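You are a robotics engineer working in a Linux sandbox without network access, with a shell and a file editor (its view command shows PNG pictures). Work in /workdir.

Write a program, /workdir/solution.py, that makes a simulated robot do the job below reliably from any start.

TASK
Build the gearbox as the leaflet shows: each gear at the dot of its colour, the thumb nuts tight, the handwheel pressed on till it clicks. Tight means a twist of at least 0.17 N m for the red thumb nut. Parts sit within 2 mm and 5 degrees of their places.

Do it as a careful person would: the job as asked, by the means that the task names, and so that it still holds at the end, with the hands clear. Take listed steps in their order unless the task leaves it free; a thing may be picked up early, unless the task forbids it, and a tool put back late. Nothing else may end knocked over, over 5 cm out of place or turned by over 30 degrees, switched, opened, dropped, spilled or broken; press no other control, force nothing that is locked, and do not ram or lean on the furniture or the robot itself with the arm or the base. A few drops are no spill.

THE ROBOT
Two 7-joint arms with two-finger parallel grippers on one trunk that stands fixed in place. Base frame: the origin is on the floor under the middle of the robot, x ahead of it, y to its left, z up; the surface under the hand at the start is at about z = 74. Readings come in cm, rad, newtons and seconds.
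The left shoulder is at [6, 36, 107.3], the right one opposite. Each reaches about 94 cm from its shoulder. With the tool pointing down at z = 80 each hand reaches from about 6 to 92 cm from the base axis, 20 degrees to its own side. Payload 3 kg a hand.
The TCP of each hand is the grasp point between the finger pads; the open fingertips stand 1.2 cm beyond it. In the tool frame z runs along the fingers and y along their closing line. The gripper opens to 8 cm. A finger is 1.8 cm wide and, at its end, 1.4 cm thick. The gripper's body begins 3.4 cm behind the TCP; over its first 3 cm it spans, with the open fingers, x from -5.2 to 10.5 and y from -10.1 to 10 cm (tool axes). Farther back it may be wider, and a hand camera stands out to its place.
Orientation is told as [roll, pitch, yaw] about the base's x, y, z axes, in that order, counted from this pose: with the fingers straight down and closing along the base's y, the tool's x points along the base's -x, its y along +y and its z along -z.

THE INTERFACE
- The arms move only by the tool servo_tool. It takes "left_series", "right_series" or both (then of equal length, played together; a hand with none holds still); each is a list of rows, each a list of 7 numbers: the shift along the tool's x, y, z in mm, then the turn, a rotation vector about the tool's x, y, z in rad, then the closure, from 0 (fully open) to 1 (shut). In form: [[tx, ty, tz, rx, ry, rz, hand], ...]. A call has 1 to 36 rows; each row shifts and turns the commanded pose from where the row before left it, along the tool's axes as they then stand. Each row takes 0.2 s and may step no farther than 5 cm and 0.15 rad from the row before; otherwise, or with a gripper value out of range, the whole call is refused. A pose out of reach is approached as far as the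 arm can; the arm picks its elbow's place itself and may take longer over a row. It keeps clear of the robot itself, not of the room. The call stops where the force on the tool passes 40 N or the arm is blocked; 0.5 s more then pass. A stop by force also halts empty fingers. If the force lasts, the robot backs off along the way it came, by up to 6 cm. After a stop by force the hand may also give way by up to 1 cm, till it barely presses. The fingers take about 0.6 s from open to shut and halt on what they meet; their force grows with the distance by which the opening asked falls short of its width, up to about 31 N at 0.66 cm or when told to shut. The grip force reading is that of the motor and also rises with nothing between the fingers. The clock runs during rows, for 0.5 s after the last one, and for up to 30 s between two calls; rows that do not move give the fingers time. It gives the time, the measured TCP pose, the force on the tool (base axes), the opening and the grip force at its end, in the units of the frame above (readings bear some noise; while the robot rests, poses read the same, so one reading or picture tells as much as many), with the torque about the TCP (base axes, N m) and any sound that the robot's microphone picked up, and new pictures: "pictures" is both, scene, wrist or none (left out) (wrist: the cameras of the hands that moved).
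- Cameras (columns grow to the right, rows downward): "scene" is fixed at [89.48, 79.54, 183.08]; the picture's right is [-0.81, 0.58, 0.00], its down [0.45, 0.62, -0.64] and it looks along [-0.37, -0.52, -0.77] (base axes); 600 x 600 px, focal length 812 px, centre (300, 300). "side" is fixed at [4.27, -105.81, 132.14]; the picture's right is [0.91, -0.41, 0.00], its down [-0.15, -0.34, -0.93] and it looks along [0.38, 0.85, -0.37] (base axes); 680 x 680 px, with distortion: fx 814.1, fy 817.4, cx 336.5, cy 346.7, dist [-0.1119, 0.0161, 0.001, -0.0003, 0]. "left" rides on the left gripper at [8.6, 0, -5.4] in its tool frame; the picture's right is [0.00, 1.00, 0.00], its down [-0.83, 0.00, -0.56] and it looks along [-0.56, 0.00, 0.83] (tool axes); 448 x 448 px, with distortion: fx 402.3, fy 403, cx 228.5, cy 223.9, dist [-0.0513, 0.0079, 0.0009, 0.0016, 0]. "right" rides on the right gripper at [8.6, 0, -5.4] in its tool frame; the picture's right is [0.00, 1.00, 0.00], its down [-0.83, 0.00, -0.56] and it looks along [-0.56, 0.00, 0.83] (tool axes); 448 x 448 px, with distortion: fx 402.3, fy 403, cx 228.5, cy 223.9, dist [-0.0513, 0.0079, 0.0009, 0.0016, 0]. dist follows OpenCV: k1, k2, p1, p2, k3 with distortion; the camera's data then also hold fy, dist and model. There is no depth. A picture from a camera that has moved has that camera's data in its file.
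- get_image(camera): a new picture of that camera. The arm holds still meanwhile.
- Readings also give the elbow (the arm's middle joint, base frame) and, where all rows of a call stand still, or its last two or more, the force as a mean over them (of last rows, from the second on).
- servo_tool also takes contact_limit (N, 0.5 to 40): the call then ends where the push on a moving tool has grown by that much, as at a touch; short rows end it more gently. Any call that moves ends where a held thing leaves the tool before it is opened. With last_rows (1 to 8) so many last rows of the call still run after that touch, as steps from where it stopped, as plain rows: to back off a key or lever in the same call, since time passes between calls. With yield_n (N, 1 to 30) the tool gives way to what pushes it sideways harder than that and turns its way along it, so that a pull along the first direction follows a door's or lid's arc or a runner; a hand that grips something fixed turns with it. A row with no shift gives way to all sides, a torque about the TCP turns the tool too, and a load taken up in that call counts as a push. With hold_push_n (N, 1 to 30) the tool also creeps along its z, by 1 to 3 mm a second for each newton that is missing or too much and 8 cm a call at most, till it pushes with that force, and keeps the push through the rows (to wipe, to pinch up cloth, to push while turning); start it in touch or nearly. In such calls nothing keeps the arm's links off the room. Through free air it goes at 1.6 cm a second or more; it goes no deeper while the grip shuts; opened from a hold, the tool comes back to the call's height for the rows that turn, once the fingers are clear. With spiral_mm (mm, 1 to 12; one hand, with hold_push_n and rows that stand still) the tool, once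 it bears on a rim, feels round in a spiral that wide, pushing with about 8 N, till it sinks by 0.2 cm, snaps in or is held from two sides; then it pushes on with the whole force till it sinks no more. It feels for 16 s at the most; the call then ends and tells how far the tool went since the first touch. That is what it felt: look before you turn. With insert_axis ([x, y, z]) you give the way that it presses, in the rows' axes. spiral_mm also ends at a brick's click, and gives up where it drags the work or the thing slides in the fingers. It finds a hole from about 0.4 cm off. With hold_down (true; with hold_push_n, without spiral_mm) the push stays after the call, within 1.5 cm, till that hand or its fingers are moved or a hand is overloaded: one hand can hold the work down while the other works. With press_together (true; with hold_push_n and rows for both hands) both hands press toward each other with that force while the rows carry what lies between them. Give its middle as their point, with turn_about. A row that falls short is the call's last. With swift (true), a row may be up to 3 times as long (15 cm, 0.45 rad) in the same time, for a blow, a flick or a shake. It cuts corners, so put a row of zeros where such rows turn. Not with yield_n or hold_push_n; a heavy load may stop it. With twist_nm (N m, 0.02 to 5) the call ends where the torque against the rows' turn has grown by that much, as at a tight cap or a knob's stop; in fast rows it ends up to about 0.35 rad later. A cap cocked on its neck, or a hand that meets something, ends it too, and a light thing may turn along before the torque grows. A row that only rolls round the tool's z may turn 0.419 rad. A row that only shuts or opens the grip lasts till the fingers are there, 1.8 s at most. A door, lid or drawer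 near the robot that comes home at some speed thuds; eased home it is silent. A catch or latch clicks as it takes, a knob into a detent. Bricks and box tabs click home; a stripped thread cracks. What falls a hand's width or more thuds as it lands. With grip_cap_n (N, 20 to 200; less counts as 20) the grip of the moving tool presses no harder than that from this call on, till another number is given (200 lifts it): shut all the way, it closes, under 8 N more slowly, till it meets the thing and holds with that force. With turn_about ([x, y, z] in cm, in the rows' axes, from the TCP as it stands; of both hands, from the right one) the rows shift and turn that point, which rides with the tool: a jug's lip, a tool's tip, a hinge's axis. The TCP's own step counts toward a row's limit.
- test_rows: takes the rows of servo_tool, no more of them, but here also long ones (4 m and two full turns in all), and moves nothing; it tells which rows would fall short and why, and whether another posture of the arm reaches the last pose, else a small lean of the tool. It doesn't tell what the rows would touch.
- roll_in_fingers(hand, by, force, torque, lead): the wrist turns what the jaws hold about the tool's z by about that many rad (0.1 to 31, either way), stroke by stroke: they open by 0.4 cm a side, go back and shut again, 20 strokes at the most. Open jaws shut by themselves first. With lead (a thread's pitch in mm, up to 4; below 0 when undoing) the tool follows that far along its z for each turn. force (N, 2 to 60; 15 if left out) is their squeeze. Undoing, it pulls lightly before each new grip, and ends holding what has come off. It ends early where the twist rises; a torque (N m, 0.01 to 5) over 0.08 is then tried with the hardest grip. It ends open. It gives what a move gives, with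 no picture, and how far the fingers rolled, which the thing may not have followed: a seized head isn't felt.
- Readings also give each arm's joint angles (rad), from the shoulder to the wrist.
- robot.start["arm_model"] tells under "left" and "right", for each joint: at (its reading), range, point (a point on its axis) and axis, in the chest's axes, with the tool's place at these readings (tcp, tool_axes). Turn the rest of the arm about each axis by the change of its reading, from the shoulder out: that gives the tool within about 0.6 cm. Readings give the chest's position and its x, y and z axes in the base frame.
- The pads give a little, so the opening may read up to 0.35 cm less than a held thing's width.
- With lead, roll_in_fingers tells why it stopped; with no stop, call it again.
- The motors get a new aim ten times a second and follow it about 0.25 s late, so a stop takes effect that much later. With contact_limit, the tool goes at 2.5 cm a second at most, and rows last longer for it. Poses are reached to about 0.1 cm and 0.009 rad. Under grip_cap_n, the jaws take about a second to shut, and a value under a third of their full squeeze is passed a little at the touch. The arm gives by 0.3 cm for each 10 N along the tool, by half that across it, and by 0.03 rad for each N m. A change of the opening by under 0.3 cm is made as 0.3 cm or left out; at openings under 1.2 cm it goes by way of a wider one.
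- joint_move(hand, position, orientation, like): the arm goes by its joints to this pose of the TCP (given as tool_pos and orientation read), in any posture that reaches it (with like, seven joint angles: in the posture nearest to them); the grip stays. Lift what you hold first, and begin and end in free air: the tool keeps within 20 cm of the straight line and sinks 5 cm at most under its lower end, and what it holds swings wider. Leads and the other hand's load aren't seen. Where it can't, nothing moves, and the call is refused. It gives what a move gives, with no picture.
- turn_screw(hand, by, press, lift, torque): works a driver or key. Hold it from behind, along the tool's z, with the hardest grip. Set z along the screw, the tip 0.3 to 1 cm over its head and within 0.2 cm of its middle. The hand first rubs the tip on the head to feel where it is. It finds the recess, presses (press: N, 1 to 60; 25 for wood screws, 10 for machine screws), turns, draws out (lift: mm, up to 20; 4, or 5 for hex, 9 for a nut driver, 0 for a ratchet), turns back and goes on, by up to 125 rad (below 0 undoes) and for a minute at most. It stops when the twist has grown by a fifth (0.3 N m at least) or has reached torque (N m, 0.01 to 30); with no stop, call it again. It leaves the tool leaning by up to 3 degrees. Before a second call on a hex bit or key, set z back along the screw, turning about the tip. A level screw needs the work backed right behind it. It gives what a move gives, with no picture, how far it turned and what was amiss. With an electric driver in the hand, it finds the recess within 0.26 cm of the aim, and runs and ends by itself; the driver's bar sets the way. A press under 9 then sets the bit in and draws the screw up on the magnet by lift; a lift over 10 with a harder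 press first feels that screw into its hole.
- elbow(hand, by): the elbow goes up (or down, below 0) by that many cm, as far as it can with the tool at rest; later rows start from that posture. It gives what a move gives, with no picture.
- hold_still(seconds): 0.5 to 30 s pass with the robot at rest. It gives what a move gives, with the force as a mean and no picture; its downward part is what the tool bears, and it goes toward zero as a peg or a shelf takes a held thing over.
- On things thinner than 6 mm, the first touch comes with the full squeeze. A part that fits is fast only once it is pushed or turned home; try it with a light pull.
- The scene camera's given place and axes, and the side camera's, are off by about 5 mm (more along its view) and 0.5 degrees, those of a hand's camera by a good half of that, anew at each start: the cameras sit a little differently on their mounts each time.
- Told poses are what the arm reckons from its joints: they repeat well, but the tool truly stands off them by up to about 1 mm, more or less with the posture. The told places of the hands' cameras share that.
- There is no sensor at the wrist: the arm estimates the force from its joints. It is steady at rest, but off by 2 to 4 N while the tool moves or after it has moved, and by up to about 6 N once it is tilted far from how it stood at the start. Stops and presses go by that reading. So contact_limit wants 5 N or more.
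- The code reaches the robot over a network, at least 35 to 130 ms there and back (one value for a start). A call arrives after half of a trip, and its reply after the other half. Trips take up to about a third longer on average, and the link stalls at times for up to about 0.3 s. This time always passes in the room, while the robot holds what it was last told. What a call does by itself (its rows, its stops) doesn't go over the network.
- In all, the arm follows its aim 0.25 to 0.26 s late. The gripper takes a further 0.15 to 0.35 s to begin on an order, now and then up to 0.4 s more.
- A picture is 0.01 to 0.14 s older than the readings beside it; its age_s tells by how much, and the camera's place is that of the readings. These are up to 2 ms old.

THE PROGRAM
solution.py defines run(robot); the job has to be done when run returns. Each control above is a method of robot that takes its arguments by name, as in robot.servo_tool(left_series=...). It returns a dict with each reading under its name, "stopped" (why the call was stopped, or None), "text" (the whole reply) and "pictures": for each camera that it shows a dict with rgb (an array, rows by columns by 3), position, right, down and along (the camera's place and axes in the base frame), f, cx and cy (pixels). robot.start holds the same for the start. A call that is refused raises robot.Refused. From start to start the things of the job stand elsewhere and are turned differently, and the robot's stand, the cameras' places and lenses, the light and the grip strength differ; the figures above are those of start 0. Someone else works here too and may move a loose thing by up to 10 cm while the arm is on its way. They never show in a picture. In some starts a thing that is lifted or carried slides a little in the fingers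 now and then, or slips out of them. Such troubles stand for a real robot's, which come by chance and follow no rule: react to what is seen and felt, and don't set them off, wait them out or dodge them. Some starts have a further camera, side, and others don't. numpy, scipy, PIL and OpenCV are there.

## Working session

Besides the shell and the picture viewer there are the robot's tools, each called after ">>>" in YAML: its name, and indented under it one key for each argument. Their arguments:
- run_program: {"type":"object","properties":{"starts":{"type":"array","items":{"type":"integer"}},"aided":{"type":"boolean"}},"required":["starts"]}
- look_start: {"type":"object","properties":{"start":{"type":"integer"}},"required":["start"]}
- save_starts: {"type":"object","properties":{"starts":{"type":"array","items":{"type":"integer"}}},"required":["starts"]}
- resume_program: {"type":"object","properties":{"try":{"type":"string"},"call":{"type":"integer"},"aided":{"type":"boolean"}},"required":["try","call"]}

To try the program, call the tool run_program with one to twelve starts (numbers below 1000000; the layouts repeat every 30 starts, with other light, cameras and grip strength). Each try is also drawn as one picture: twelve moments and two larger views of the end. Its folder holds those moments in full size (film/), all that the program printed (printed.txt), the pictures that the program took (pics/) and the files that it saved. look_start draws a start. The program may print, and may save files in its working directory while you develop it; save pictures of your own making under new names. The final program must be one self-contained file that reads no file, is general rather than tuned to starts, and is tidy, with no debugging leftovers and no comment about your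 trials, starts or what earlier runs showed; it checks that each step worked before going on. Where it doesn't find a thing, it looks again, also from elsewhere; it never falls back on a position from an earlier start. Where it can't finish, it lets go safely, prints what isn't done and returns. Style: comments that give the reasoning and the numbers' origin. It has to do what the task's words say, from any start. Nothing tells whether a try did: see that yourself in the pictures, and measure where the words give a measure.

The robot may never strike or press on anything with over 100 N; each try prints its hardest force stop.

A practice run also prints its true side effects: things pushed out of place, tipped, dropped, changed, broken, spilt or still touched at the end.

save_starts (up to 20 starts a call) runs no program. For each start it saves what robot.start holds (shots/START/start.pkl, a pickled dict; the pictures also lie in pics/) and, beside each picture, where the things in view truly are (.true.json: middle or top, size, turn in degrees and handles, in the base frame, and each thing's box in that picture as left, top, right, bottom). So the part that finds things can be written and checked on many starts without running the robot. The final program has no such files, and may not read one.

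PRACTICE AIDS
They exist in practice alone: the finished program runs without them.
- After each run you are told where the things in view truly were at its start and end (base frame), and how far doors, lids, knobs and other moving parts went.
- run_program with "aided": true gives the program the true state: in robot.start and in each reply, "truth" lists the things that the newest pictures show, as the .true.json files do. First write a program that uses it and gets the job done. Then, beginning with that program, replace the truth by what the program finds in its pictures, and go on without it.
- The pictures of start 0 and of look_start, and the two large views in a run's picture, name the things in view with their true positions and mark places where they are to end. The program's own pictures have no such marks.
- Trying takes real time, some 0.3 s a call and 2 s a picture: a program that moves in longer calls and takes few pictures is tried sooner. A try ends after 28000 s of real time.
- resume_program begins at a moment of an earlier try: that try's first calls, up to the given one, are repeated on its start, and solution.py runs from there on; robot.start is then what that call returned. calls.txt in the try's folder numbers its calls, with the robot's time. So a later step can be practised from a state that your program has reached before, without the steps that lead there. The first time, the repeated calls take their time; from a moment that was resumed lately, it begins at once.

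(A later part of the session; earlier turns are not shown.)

```bash
cd /workdir && cat src/60_job.py
```

```text
# ---------------------------------------------------------------- the job

PRESS = 29  # N; push fits take up to about 25, and a call is stopped at 40
FIRM = 18  # N; as hard as a part can be pushed without sliding in the jaws
LEAD = 1.0  # mm, the studs' thread: six turns take a nut down by 0.6 cm
TWIST = 0.25  # N m; half as much again as the task asks, since the reading is rough
TRIES = 6  # for each part


class Fitter(Hands):
    """Puts the parts into their seats, one after the other."""

    def __init__(self, robot):
        super().__init__(robot)
        self.open_seats, self.upset = list(SEATS), False

    def build(self):
        self.survey()
        for _ in range(TRIES):
            if self.attempt(self.make_room):
                break
        while self.open_seats:
            self.fill(self.open_seats[0])
            del self.open_seats[0]

    def attempt(self, step, *arguments):
        """Gives a step's result, or False after trouble. The next step then takes stock first."""
        try:
            if self.upset:
                self.empty_hands()
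                self.take_stock()
            self.upset = False
            return step(*arguments)
        except Trouble as trouble:
            print(f"Trying again: {trouble}.")
            self.upset = True
            return False

    def fill(self, seat):
        self.link.clicked = False
        # A bearing that won't be pressed into the base lies on the rim: it is lifted off anew.
        if not any(self.attempt(self.fit_part, seat, seat in SEATS[:3] and count % 3 == 2)
                   for count in range(TRIES)):
            raise Trouble(f"the {seat.kind.name} did not go in")

    def fit_part(self, seat, anew):
        arm, thing = self.fetch(seat, anew)
        if arm.load:
            self.insert(arm, seat)
        self.secure(arm, thing, seat)
        self.check(arm, thing, seat)
        return True

    def seat_pose(self, seat):
        return self.base.pose @ pose(seat.place)

    # ------------------------------------------------------------ getting a part

    def loose(self, kind):
        return [thing for thing in self.things if thing.kind is kind and not thing.fitted]

    def on_base(self, thing):
        return np.all(np.abs(apply(inverse(self.base.pose), thing.middle)[:2]) < FLANGE.max(0))

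    def search(self, kind):
        """Looks for a missing part: closely round the gearbox, then all over from elsewhere."""
        arm = min(self.arms, key=lambda arm: norm(arm.pivots[0] - self.base.middle))
        way = arm.bearing_to(self.base.middle)
        self.add_parts(kind, [self.view(arm, self.base.middle, way + rad(aside), rad(58), 28)
                              for aside in (-75, -30, 30, 75)])
        for shift in ((8, 9), (-7, -9), (16, 0)):
            if not self.loose(kind):
                self.add_parts(kind, self.sweep(shift))
        if not self.loose(kind):
            raise Trouble(f"no {kind.name} is to be seen")

    def choose(self, seat, parts=None):
        """The part and the hand that serve a seat best. Parts on the base are in the way."""
        if not self.loose(seat.kind):
            self.search(seat.kind)
        foot = self.seat_pose(seat)[:3, 3]
        parts = parts or self.loose(seat.kind)
        parts = [part for part in parts if self.on_base(part)] or parts

        def guess(pair):  # a cheap first order: how far the arm is stretched or folded
            return (pair[0] is not self.working) * 8 + sum(
                abs(norm((point - pair[0].pivots[0])[:2]) - 52) for point in (pair[1].middle, foot))

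        best = (np.inf, *min(product(self.arms, parts), key=guess))
        for arm, part in sorted(product(self.arms, parts), key=guess):
            best = min(best, (self.grasping(arm, part, seat)[0], arm, part), key=lambda b: b[0])
            if best[0] < 6:
                break
        return best

    def hemmed_in(self, thing):
        """Tells if the gearbox will have grown into the way by the time a part is wanted."""
        beyond = np.abs(apply(inverse(self.base.pose), thing.middle)[:2]) - FLANGE.max(0)
        if norm(np.maximum(beyond, 0)) > 9:  # the palm's half length, less the flange's rim
            return False
        last = max(n for n, seat in enumerate(SEATS) if seat.kind is thing.kind)
        things = self.things
        self.things = things + [Thing(seat.kind.shape, self.seat_pose(seat)) for seat in SEATS[:last]]
        cost = self.choose(SEATS[last], [thing])[0]
        self.things = things
        return cost > DETOUR

    def make_room(self):
        """Moves a part into the open while it can be got at. Gives True if none needs that."""
        thing = next((t for t in self.things if t.kind and self.hemmed_in(t)), None)
        if thing is not None:
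            seat = next(seat for seat in SEATS if seat.kind is thing.kind)
            arm = self.choose(seat, [thing])[1]
            self.inspect(arm, thing)
            if self.hemmed_in(thing) and self.take(arm, thing, self.grasping(arm, thing, seat)[1]):
                self.set_down(arm)
        return thing is None

    def take(self, arm, thing, grasp):
        """Picks a part up. Without a grasp it only pushes it along, and gives False."""
        if grasp is None:
            self.shove(thing)
        else:
            self.pick(arm, thing, grasp)
        return grasp is not None

    def entered(self, thing, seat):
        """Tells if a part stands in the mouth of a seat, as when it left the fingers early."""
        off = thing.pose[:3, 3] - self.seat_pose(seat)[:3, 3]
        return norm(off[:2]) < 0.6 and off[2] < seat.entry + 0.1 and lean_of(thing.pose) < rad(12)

    def fetch(self, seat, anew):
        """Gives a hand and a part that it holds fit for the seat, or that is there already."""
        seen = set()
        for _ in range(12):
            _, arm, thing = self.choose(seat)
            if (arm, thing) not in seen:
                views = self.inspect(arm, thing)
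                if self.on_base(thing):  # it might be a fitted one, if the base has been moved
                    self.track_gearbox(arm, views)
            if self.entered(thing, seat) and not anew:
                return arm, thing
            cost, grasp = self.grasping(arm, thing, seat)
            if cost > DETOUR and (arm, thing) not in seen:  # the close look may change the choice
                seen.add((arm, thing))
                continue
            seen.clear()
            if self.take(arm, thing, grasp):
                if self.placing(arm, arm.grasp, seat)[1] is not None:
                    return arm, thing
                self.set_down(arm)
        raise Trouble(f"the {seat.kind.name} can't be brought upright into a hand")

    # ------------------------------------------------------------ putting it in

    def aligned(self, arm, seat):
        """The tool's pose nearest to the present one with the held part in its seat."""
        yaw = heading(straightened(arm.tool @ arm.grasp, np.zeros(3))[:, 0])
        if seat.kind is PLATE:
            yaw -= wrap(yaw - heading(self.base.pose[:, 0]), np.pi)
        return upright(self.seat_pose(seat)[:3, 3], yaw) @ inverse(arm.grasp)

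    def shaft_lean(self, seat, view):
        """How far the tip of the shaft that a bearing or the wheel goes on stands off its axis."""
        if seat.kind not in (BEARING, WHEEL) or seat.place[2] < PLATE_Z:
            return np.zeros(3)
        gear_kind = next(kind for kind in GEARS if POCKETS[kind.colour] == seat.place[:2])
        tip, straight = tip_of(gear_kind), self.base.pose @ pose([*seat.place[:2], GEAR_Z])
        T = fit(tip, straight, [view], [0.2, 0.2, 0, 0, 0, 0], (10, 6, 4, 2, 2))
        return (T - straight)[:3, 3] * (match(tip, T, [view]) > 0.3)

    @staticmethod
    def touch_down(arm, goal):
        """Goes down till something bears; slowly, as steel on steel makes a sharp knock."""
        arm.move(raised(goal, -0.2), step=0.25, contact_limit=TOUCH)

    def sink(self, arm, goal, near, force=10, spirals=(2.5, 4)):
        """Lowers the part till it bears, and feels round for the hole if that is too early."""
        kind = arm.load.kind

        def high():
            if arm.opening < kind.width / 2:
                raise Trouble(f"the {kind.name} has slipped out of the fingers")
            return arm.tool[2, 3] - goal[2, 3] > near

        self.touch_down(arm, goal)
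        if high():
            arm.push(force)
        for width in spirals:
            if high():
                arm.feel_round(force, width)
        return not high()

    def sight_seat(self, arm, seat, tool):
        """Brings the part over its seat and measures both. Gives the picture."""
        hover = raised(tool, self.hover(seat))
        self.travel(arm, hover)
        view = self.look(arm)
        self.regard(arm, view)
        if seat.kind is PLATE:  # it hides the whole base, so the camera has to look past it
            cloud = self.cloud(tool[:3, 3])
            arm.move(max((hover @ pose(EY * step) for step in (6, -6)),
                         key=lambda T: (self.room(arm, T, cloud), -T[0, 3])))
            view = self.look(arm)
            arm.move(hover)
        view = view.past(seat.kind.shape, view.tool @ arm.grasp)
        self.track_gearbox(arm, [view])
        return view

    def lower(self, arm, seat):
        """One try at taking the held part down into its seat; tells if it got there."""
        kind = seat.kind
        _, tool, rise = self.placing(arm, arm.grasp, seat)
        if tool is None:
            raise Trouble(f"the {kind.name} has tipped in the fingers")
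        lean = self.shaft_lean(seat, self.sight_seat(arm, seat, tool))
        goal = self.aligned(arm, seat)
        over = pose(lean) @ raised(goal, seat.entry + 0.35)
        if kind in (YELLOW, PINION):
            # Teeth that come in from the side turn the other gear into mesh; from above
            # they would land on it. They overlap at 0.75 cm, the foot still over its bearing.
            aside = pose(self.base.pose[:3, 0] * 0.55)
            arm.move(aside @ over, aside @ raised(goal, 0.75), contact_limit=TOUCH)
            over = raised(goal, 0.75)
            arm.move(over, step=0.15)
        elif arm.move(over, contact_limit=TOUCH + 2):
            return False
        self.settle(arm, over)
        if kind is BEARING and seat.entry > POCKET_DEPTH:
            # First onto the shaft, which may lean; then with the shaft over the pocket.
            if not self.sink(arm, pose(lean) @ raised(goal, seat.entry - 0.3), 0.13, 10, (2,)):
                return False
            arm.move(raised(goal, arm.tool[2, 3] - goal[2, 3]), step=0.15)
            for force in (10, FIRM, FIRM):
                if arm.tool[2, 3] - goal[2, 3] > 0.2:
                    arm.push(force, goal[:3, 3])
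            return True  # it binds on the shaft, so there is no taking it off again
        # Bearings and nuts stop in the mouth of their seats, too little under the rim to
        # tell; feeling round there would only drag the loose base along.
        return self.sink(arm, raised(goal, rise), seat.home, FIRM if kind is WHEEL else 10,
                         () if kind in (BEARING, NUT) else (2.5, 4))

    def insert(self, arm, seat):
        for _ in range(3):
            if self.lower(arm, seat):
                return
            self.lift(arm, self.hover(seat))
        raise Trouble(f"the {seat.kind.name} won't go down into its seat")

    # ------------------------------------------------------------ making it fast

    def secure(self, arm, thing, seat):
        """Screws or presses a part home if it needs that, and leaves the hand over it."""
        if seat.kind is NUT:
            self.screw(arm, thing, seat)
        if arm.load:
            self.ease(arm)
            self.let_go(arm, seat.kind)
        if seat.kind in (BEARING, WHEEL):
            self.press(arm, thing, seat)

    @staticmethod
    def ease(arm):
        """Takes a push off gently, so that the hand doesn't spring aside."""
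        if arm.reading("wrist_force")[2] > 7:
            arm.push(3, rows=5)

    def press(self, arm, thing, seat, turned=False):
        """Pushes a bearing or the wheel home with the fingertips, astride its shaft."""
        view = self.look(arm)
        self.track_gearbox(arm, [view])
        # Only the pinion's shaft stands up between the fingers.
        lean = self.shaft_lean(seat, view) * (seat.kind is BEARING and seat.entry > 1.5)
        top = self.seat_pose(seat)[:3, 3] + UP * (0.7 if seat.kind is BEARING else 1.25)
        yaw, gap = heading(-arm.tool[:, 0]), 1.2 if seat.kind is BEARING else 2.7
        # The wheel's pin has to stand in the gap between the fingers.
        yaws = (heading(thing.pose[:, 0]) + rad(90 * turned + np.r_[-15:16:15, 165:196:15])
                if seat.kind is WHEEL else yaw + rad(np.arange(0, 360, 15)))
        cloud = self.cloud(top, [thing])
        cloud = cloud[norm((cloud - top)[:, :2], axis=1) > 0.7]
        goals = [pose(top + UP * 1.2, tool_axes(way)) for way in yaws]
        goal = min(goals, key=lambda T: abs(wrap(heading(-T[:, 0]) - yaw)) + (
            self.strain(arm, raised(T, 0.3), gap, cloud) if self.reaches(arm, T) else np.inf))
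        arm.set_jaws(gap)
        if abs(wrap(heading(-goal[:, 0]) - yaw)) > 0.3 or norm((arm.tool - goal)[:2, 3]) > 2:
            self.travel(arm, raised(goal, HOVER))
        over = pose(lean) @ raised(goal, seat.entry + (0.4 if seat.kind is BEARING else 1.5))
        arm.move(over, contact_limit=TOUCH + 2)
        self.settle(arm, over)
        self.touch_down(arm, pose(lean) @ goal)
        if seat.kind is WHEEL and arm.tool[2, 3] - goal[2, 3] > 1.25 and not turned:
            self.back_off(arm, raised(goal, HOVER + 2))  # a finger has met the pin after all
            return self.press(arm, thing, seat, turned=True)
        if norm(lean) > 0.15:
            arm.push(10, goal[:3, 3])
        arm.push(PRESS, rows=9)
        for width in (1.5, 3):  # on the rim, the pads drag it round
            if arm.tool[2, 3] - goal[2, 3] > (0.22 if seat.kind is BEARING else 0.4):
                self.ease(arm)
                arm.feel_round(PRESS, width)
        for _ in range(2):  # 0.1 cm more is 3 N more, in case the force reads high
            if seat.kind is WHEEL and not self.link.clicked:
                arm.move(raised(arm.tool, -0.1))
        LOG('PRESSED', seat.kind.name, arm.tool[:3, 3] - goal[:3, 3], self.link.clicked)
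        self.ease(arm)
        self.back_off(arm, raised(goal, HOVER + 2))
        arm.set_jaws(seat.kind.width + JAW_ROOM + 1)

    def screw(self, arm, thing, seat):
        """Runs a nut down its stud, till the twist has risen in two grips running."""
        if not arm.load:
            tool = self.placing(arm, inverse(pose(UP * (NUT.hold + NUT.depth), DOWN)), seat)[1]
            if tool is None:
                raise Trouble("there is no room to grasp the nut on its stud")
            tool = raised(tool, thing.pose[2, 3] - self.seat_pose(seat)[2, 3])
            self.grip(arm, thing, inverse(tool) @ thing.pose)
        # The robot's own long strokes swing the hand far round; single strokes keep it near.
        cloud, start = self.cloud(arm.tool[:3, 3]), arm.tool
        roomy = all(clearance(raised(start, -0.6) @ upright([0, 0, 0], spin), 0, cloud)[1] > 0.8
                    for spin in rad(np.arange(0, 360, 15)))
        by, tight = (15 if roomy else STROKE), 0
        for _ in range(int(75 / by) + 2):  # twice the thread's length
            stopped = self.link.call("roll_in_fingers", hand=arm.name, by=by, lead=LEAD,
                                     torque=TWIST)["stopped"]
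            arm.closure = 1 - arm.opening / 8  # it ends open
            tight = tight + 1 if "torque asked for" in (stopped or "") else 0
            if tight == 2 or stopped and not tight:
                break
            if not roomy and not tight:
                arm.move(pose([*start[:2, 3], arm.tool[2, 3]], start[:3, :3]))
        if tight < 2:
            self.let_go(arm, NUT)
            raise Trouble(f"turning a nut: {stopped or 'it keeps turning'}")

    def check(self, arm, thing, seat):
        """Looks from two sides whether a part is in its seat, and if so books it as fitted."""
        kind, foot = seat.kind, self.seat_pose(seat)[:3, 3]
        thing.pose = upright(foot, heading(thing.pose[:, 0]))
        views = [self.look(arm)]
        way = heading(-arm.tool[:, 0])
        way -= np.sign(wrap(way - arm.bearing_to(foot))) * rad(55)
        views.append(self.view(arm, thing.middle, way, rad(52), 20 + kind.shape.radius, thing))
        self.track_gearbox(arm, views)
        there = upright(self.seat_pose(seat)[:3, 3], heading(thing.pose[:, 0]))
        spread = [0.2, 0.2, 0.3, 0.03, 0.03, 0.2]
        T = polish(kind, fit(kind.shape, there, views, spread, (10, 6, 4)), views, spread)
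        off = apply(T, kind.shape.middle) - apply(there, kind.shape.middle)
        LOG('SITS', kind.name, off, np.degrees(lean_of(T)).round(1), round(overlap(kind.shape, T, views), 2), round(match(kind.shape, T, views, 1.5), 2))
        thing.pose = T
        if not (match(kind.shape, T, views, 1.5) > 0.3 and norm(off[:2]) < 0.3
                and abs(off[2]) < 0.24 and lean_of(T) < rad(7)):
            raise Trouble(f"the {kind.name} is not in its seat")
        if kind is WHEEL and not self.link.clicked:
            raise Trouble("the handwheel has not clicked")
        thing.pose, thing.fitted = self.seat_pose(seat) if kind is PLATE else there, True

    # ------------------------------------------------------------ clearing up

    def empty_hands(self):
        """Sets down what a hand still holds."""
        for arm in self.arms:
            if arm.load:
                arm.set_jaws(0)
                if arm.opening < arm.load.kind.width / 2:
                    arm.load = None
                else:
                    self.lift(arm, max(0.0, CRUISE - arm.tool[2, 3]))
                    self.set_down(arm)

    def withdraw(self):
        """Leaves the hands empty and clear of the work."""
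        for step in (self.empty_hands, lambda: self.working and self.park(self.working)):
            try:
                step()
            except (Trouble, self.link.robot.Refused) as trouble:
                print(f"While clearing up: {trouble}.")


def run(robot):
    fitter = Fitter(robot)
    try:
        fitter.build()
    except (Trouble, robot.Refused) as trouble:
        print(f"Giving up: {trouble}.")
    fitter.withdraw()
    missing = ", ".join(seat.kind.name for seat in fitter.open_seats)
    print(f"Not fitted: {missing}." if missing else "The gearbox is built.")
```

```bash
cd /workdir && cat src/00_head.py src/10_shapes.py
```

```text
"""Builds the rewinder gearbox in the order of its leaflet.

Bearings into the base; blue, yellow and orange gear; spacers; top plate; bearings into
the plate; thumb nuts; handwheel. Everything is found with the two hand cameras, by
fitting the parts' outlines to the pictures. Each part is looked at before the grasp, in
the fingers, and again where it was put.

Lengths are in cm, angles in rad and forces in N, all in the base frame. A pose is a
4 x 4 matrix. The parts' sizes were measured in calibrated close-up pictures.
"""
from copy import copy
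from dataclasses import dataclass
from functools import cached_property
from itertools import combinations, product

import cv2
import numpy as np
from scipy.spatial import cKDTree
from scipy.spatial.transform import Rotation

# ---------------------------------------------------------------- geometry

EX, EY, UP = np.eye(3)
DOWN = np.diag([-1.0, 1.0, -1.0])  # the tool's axes at orientation [0, 0, 0]
BENCH_Z = 74.0  # as told for the surface; the base's dots correct it for each arm
rad = np.radians
norm = np.linalg.norm


def turn(vector):
    return cv2.Rodrigues(np.asarray(vector, float))[0]


def turn_of(matrix):
    return Rotation.from_matrix(matrix).as_rotvec()


def swing(a, b):
    """The smallest turn, as a vector, that takes the direction a into b."""
    axis = np.cross(a, b)
    if norm(axis) < 1e-9:
        return np.zeros(3) if a @ b > 0 else np.pi * unit(np.cross(a, [0.6, 0.8, 0.1]))
    return unit(axis) * np.arctan2(norm(axis), a @ b)


def unit(v):
    return v / np.maximum(norm(v, axis=-1, keepdims=True), 1e-12)


def wrap(angle, period=2 * np.pi):
    return (angle + period / 2) % period - period / 2


def heading(v):
    return np.arctan2(v[1], v[0])


def pose(place=(0, 0, 0), axes=None):
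    T = np.eye(4)
    T[:3, 3] = place
    if axes is not None:
        T[:3, :3] = axes
    return T


def upright(place, yaw=0.0):
    return pose(place, turn(UP * yaw))


def inverse(T):
    return pose(-T[:3, :3].T @ T[:3, 3], T[:3, :3].T)


def apply(T, points):
    return np.asarray(points, float) @ T[:3, :3].T + T[:3, 3]


def raised(T, height):
    return pose(UP * height) @ T


def lean_of(T):
    """Angle between a pose's z axis and the vertical."""
    return np.arccos(np.clip(T[2, 2], -1, 1))


def circle(radius, count=40, centre=(0, 0)):
    a = np.arange(count) * 2 * np.pi / count
    return np.c_[np.cos(a), np.sin(a)] * radius + centre


def at_height(ring, z):
    return np.c_[ring, np.full(len(ring), z)]

# ---------------------------------------------------------------- the things of the job

def toothed(count, profile):
    """A ring that repeats a profile of (share of the pitch, radius) pairs."""
    share, radius = np.tile(np.array(profile, float), (count, 1)).T
    a = (np.repeat(np.arange(count), len(profile)) + share) * 2 * np.pi / count
    return np.c_[np.cos(a), np.sin(a)] * radius[:, None]


def teeth(count, radius):
    """A gear's rim, with a tooth on the x axis."""
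    return toothed(count, [(-0.3, radius - 0.39), (-0.09, radius), (0.09, radius),
                           (0.3, radius - 0.39)])


def lobes(count, outer, inner):
    """A knob's rim, with a lobe on the x axis."""
    share = np.arange(6) / 6
    return toothed(count, np.c_[share, inner + (outer - inner) * np.cos(np.pi * share) ** 2])


def polygon(corners):
    """A ring through the corners, in steps short enough to follow the lens's bending."""
    pairs = zip(np.array(corners, float), np.roll(corners, -1, 0))
    return np.concatenate([np.linspace(a, b, int(norm(b - a) / 0.5) + 1, endpoint=False)
                           for a, b in pairs])


def mirrored(quarter, centre=(0, 0)):
    """The ring that has these corners (from the x axis to the y axis) in each quadrant."""
    half = list(quarter) + [(-x, y) for x, y in quarter[::-1]]
    return polygon(half + [(-x, -y) for x, y in half]) + centre


class Shape:
    """Prisms along a thing's own z axis: (colour, from z, to z, outline, holes...).

    Prisms of colour None can't be told from their background and only count as
    obstacles. An insert is a disc of another colour on both ends of the thing.
    """

    def __init__(self, *prisms, insert=None):
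        self.prisms, self.insert = {}, insert
        walls, tops = {}, []
        for colour, low, high, *rings in prisms:
            self.prisms.setdefault(colour, []).append(
                [np.array([at_height(ring, z) for z in sorted({low, high})]) for ring in rings])
            levels = np.linspace(low, high, int((high - low) / 0.4 + 1.99))
            walls.setdefault(colour, []).extend(at_height(r, z) for r in rings for z in levels)
            rim = rings[0].astype(np.float32)
            grid = product(*[np.arange(a + 0.3, b, 0.6) for a, b in zip(rim.min(0), rim.max(0))])
            tops += [(*p, high) for p in grid if cv2.pointPolygonTest(rim, p, False) > 0]
        self.prisms.pop(None, None)
        self.walls = {colour: np.concatenate(points) for colour, points in walls.items()}
        self.cloud = np.concatenate([*self.walls.values(), np.reshape(tops, (-1, 3))])
        self.ends = self.cloud[:, 2].min(), self.cloud[:, 2].max()
        self.middle = UP * np.mean(self.ends)
        self.radius = norm(self.cloud - self.middle, axis=1).max()

    def facing_insert(self, viewpoint):
        """The insert's ring as seen from a point in the thing's own frame (may be empty)."""
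        beyond = viewpoint[2] - self.middle[2]
        if self.insert is None or abs(beyond) < np.ptp(self.ends):
            return np.zeros((0, 3))
        return at_height(self.insert, self.ends[int(beyond > 0)])


def gear(colour, length, *levels):
    """Journals of radius 0.37 at both ends, a collar between, and the toothed levels."""
    return Shape((colour, 0, length, circle(0.37, 20)), (colour, 0.6, 3.3, circle(0.57, 20)),
                 *[(colour, *level) for level in levels])


# The base's frame: origin on the bench, x from the blue dot to the orange, dots toward +y.
POCKETS = {"blue": (-3.85, 0), "yellow": (0, 0), "orange": (3.85, 0)}
STUDS = list(product((-7.8, 7.8), (-2.7, 2.7)))
BLOCK_TOP, STUD_TOP, POCKET_DEPTH = 1.9, 6.6, 0.4
FLANGE, BLOCK = mirrored([(11, 5.4)]), mirrored([(9.6, 4.38)])
DOT_PRISMS = [(colour, BLOCK_TOP, BLOCK_TOP, circle(0.45, 24, (x, 3.6)))
              for colour, (x, _) in POCKETS.items()]
DOTS = Shape(*DOT_PRISMS)
# The base's walls mirror the bench, so only its two top faces count as grey.
BASE = Shape(*DOT_PRISMS, ("grey", 0.5, 0.5, FLANGE), ("grey", BLOCK_TOP, BLOCK_TOP, BLOCK),
             (None, 0, 0.5, FLANGE), (None, 0.5, BLOCK_TOP, BLOCK),
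             *[(None, BLOCK_TOP, STUD_TOP, circle(0.3, 8, stud)) for stud in STUDS])
PLATE_RINGS = [mirrored([(9.2, 3.58), (8.98, 3.8), (6.62, 3.8), (6.4, 3.58), (6.4, 1.9)]),
               *[circle(0.36, 16, stud) for stud in STUDS]]
PLATE_OUTLINE = Shape(("teal", 0, 0.7, PLATE_RINGS[0]))  # bearings and nuts cover its holes
RACK_TOP = 1.4
RACKS = [Shape(("rack", 0, RACK_TOP, mirrored([(11.1, 3.5)]))),
         Shape(("rack", 0, RACK_TOP, mirrored([(10.1, 4.8)])),
               *[(None, RACK_TOP, 2.3, circle(0.25, 6, (x, y)))
                 for x in (-8.1, -2.7, 2.7, 8.1) for y in (-2.4, 2.4)]),
         Shape(("rack", 0, RACK_TOP, mirrored([(7.5, 4.8)]))),
         Shape(("rack", 0, RACK_TOP, mirrored([(8.4, 4.2), (7.2, 4.2), (7.2, 0.6)])))]
# The leaflet is an A3 sheet that leans back by 30 degrees; origin mid-way on its lower edge.
SHEET = mirrored([(14.85, 21)], (14.85, 0))
LEAFLET = Shape(("grey", 0, 0, SHEET), (None, -8, 0, SHEET))
LEAFLET_SLOPE = pose(UP * 0.3, turn(-EY * rad(60)))


@dataclass(eq=False)
class Kind:
    name: str
    count: int
    shape: Shape
    area: tuple  # least and most cm2 of its colour that a camera can see
    order: int  # it looks the same so many times in a turn (0: round)
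    leans: tuple  # degrees by which it may lean when at rest
    width: float  # across the place where it is gripped
    hold: float  # height of that place over its foot
    depth: float  # how far that place lies beyond the TCP
    slant: float  # degrees by which the hand may lean while it fits the part

    @property
    def colour(self):
        return next(iter(self.shape.prisms))


BEARING = Kind("bearing", 6, Shape(("seal", 0.68, 0.68, circle(0.92, 32), circle(0.6, 24)),
                                   (None, 0, 0.7, circle(1.1, 20))),
               (0.4, 3.0), 0, (0,), 2.2, 0.5, 0.97, 8)
BLUE = Kind("blue gear", 1, gear("blue", 4.65, (0.95, 1.92, teeth(26, 2.77))),
            (8, 34), 26, (0, 21, 131), 0.74, 4.15, 0.6, 24)
YELLOW = Kind("yellow gear", 1, gear("yellow", 4.68, (0.95, 2.1, teeth(12, 1.37)),
                                     (2.13, 3.1, teeth(26, 2.77))),
              (8, 34), 26, (0, 41, 147), 0.74, 4.15, 0.6, 24)
PINION = Kind("orange pinion", 1, gear("orange", 5.72, (2.13, 3.1, teeth(12, 1.37))),
              (2.5, 12), 12, (0, 64, 90, 110), 0.74, 4.9, 0.3, 50)
SPACER = Kind("spacer", 4, Shape(("white", 0, 3.2, circle(0.7, 24))),
              (1.2, 7), 0, (0, 65, 90), 1.4, 2.45, 0.45, 50)
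PLATE = Kind("top plate", 1, Shape(
    ("teal", 0, 0.3, *PLATE_RINGS, *[circle(0.68, 24, p) for p in POCKETS.values()]),
    ("teal", 0.3, 0.7, *PLATE_RINGS, *[circle(1.12, 24, p) for p in POCKETS.values()])),
    (25, 110), 2, (0,), 3.8, 0.35, 0.75, 14)
NUT = Kind("thumb nut", 4, Shape(("red", 0, 0.41, circle(0.69, 24)),
                                 ("red", 0.41, 1.5, lobes(8, 1.21, 1.06)), insert=circle(0.42, 16)),
           (2.2, 7), 8, (0, 30, 60, 90, 120, 150, 180), 2.3, 0.95, 0.6, 4)
WHEEL = Kind("handwheel", 1, Shape(("green", 0, 1.25, lobes(10, 2.09, 1.88)),
                                   ("green", 1.25, 2.78, circle(0.44, 20, (1.2, 0)))),
             (5, 21), 1, (0, 25, 90, 150), 4.0, 0.7, 0.75, 8)
KINDS = [BEARING, BLUE, YELLOW, PINION, SPACER, PLATE, NUT, WHEEL]


@dataclass(eq=False)
class Thing:
    shape: Shape
    pose: np.ndarray
    kind: Kind = None  # None for what stands fixed
    fitted: bool = False  # it is in its place in the gearbox

    @property
    def middle(self):
        return apply(self.pose, self.shape.middle)

    @property
    def cloud(self):
        return apply(self.pose, self.shape.cloud)


@dataclass(eq=False)
class Seat:
    kind: Kind
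    place: tuple  # of the part's foot, in the base's frame
    entry: float  # on its way down, the part can first meet something this far over it
    home: float  # a part that gets this near to it may be let go


def tip_of(gear_kind):
    """The chamfered top of a gear's shaft, which is all that shows over the plate."""
    top, colour = gear_kind.shape.ends[1], gear_kind.colour
    return Shape((colour, top - 0.55, top - 0.05, circle(0.38, 20)),
                 (colour, top, top, circle(0.32, 20)))


# The stack: a shaft's collar rests on its bearing, the spacers on the block, the plate on
# the spacers, the nuts on the plate, and the wheel just over the pinion's top bearing.
GEARS = [BLUE, YELLOW, PINION]
GEAR_Z, PLATE_Z = BLOCK_TOP - POCKET_DEPTH + 0.1, BLOCK_TOP + 3.2
SEATS = [
    *[Seat(BEARING, (*p, BLOCK_TOP - POCKET_DEPTH), POCKET_DEPTH, 0.6) for p in POCKETS.values()],
    *[Seat(kind, (*POCKETS[kind.colour], GEAR_Z), 0.6 if kind is BLUE else 1.0, 0.3)
      for kind in GEARS],
    *[Seat(SPACER, (*stud, BLOCK_TOP), STUD_TOP - BLOCK_TOP, 0.6) for stud in STUDS],
    Seat(PLATE, (0, 0, PLATE_Z), GEAR_Z + PINION.shape.ends[1] - PLATE_Z, 0.3),
    *[Seat(BEARING, (*POCKETS[kind.colour], PLATE_Z + 0.3),
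           GEAR_Z + kind.shape.ends[1] - PLATE_Z - 0.3, 0) for kind in GEARS],
    *[Seat(NUT, (*STUDS[n], PLATE_Z + 0.7), STUD_TOP - PLATE_Z - 0.7, 0.85) for n in (0, 3, 1, 2)],
    Seat(WHEEL, (*POCKETS["orange"], PLATE_Z + 1.29), 1.0, 0.65)]


def finger_boxes(opening):
    """Both fingers in the tool's frame, each a pad and a stem that slants outward."""
    for near, far, wide, top, bottom in ((0, 1.4, 0.9, -0.7, 1.2), (0.7, 2.0, 1.0, -1.7, -0.6),
                                         (1.2, 2.7, 1.05, -3.4, -1.7)):
        for side in (1, -1):
            a, b = sorted(side * (opening / 2 + d) for d in (near, far))
            yield np.array([-wide, a, top]), np.array([wide, b, bottom])
```

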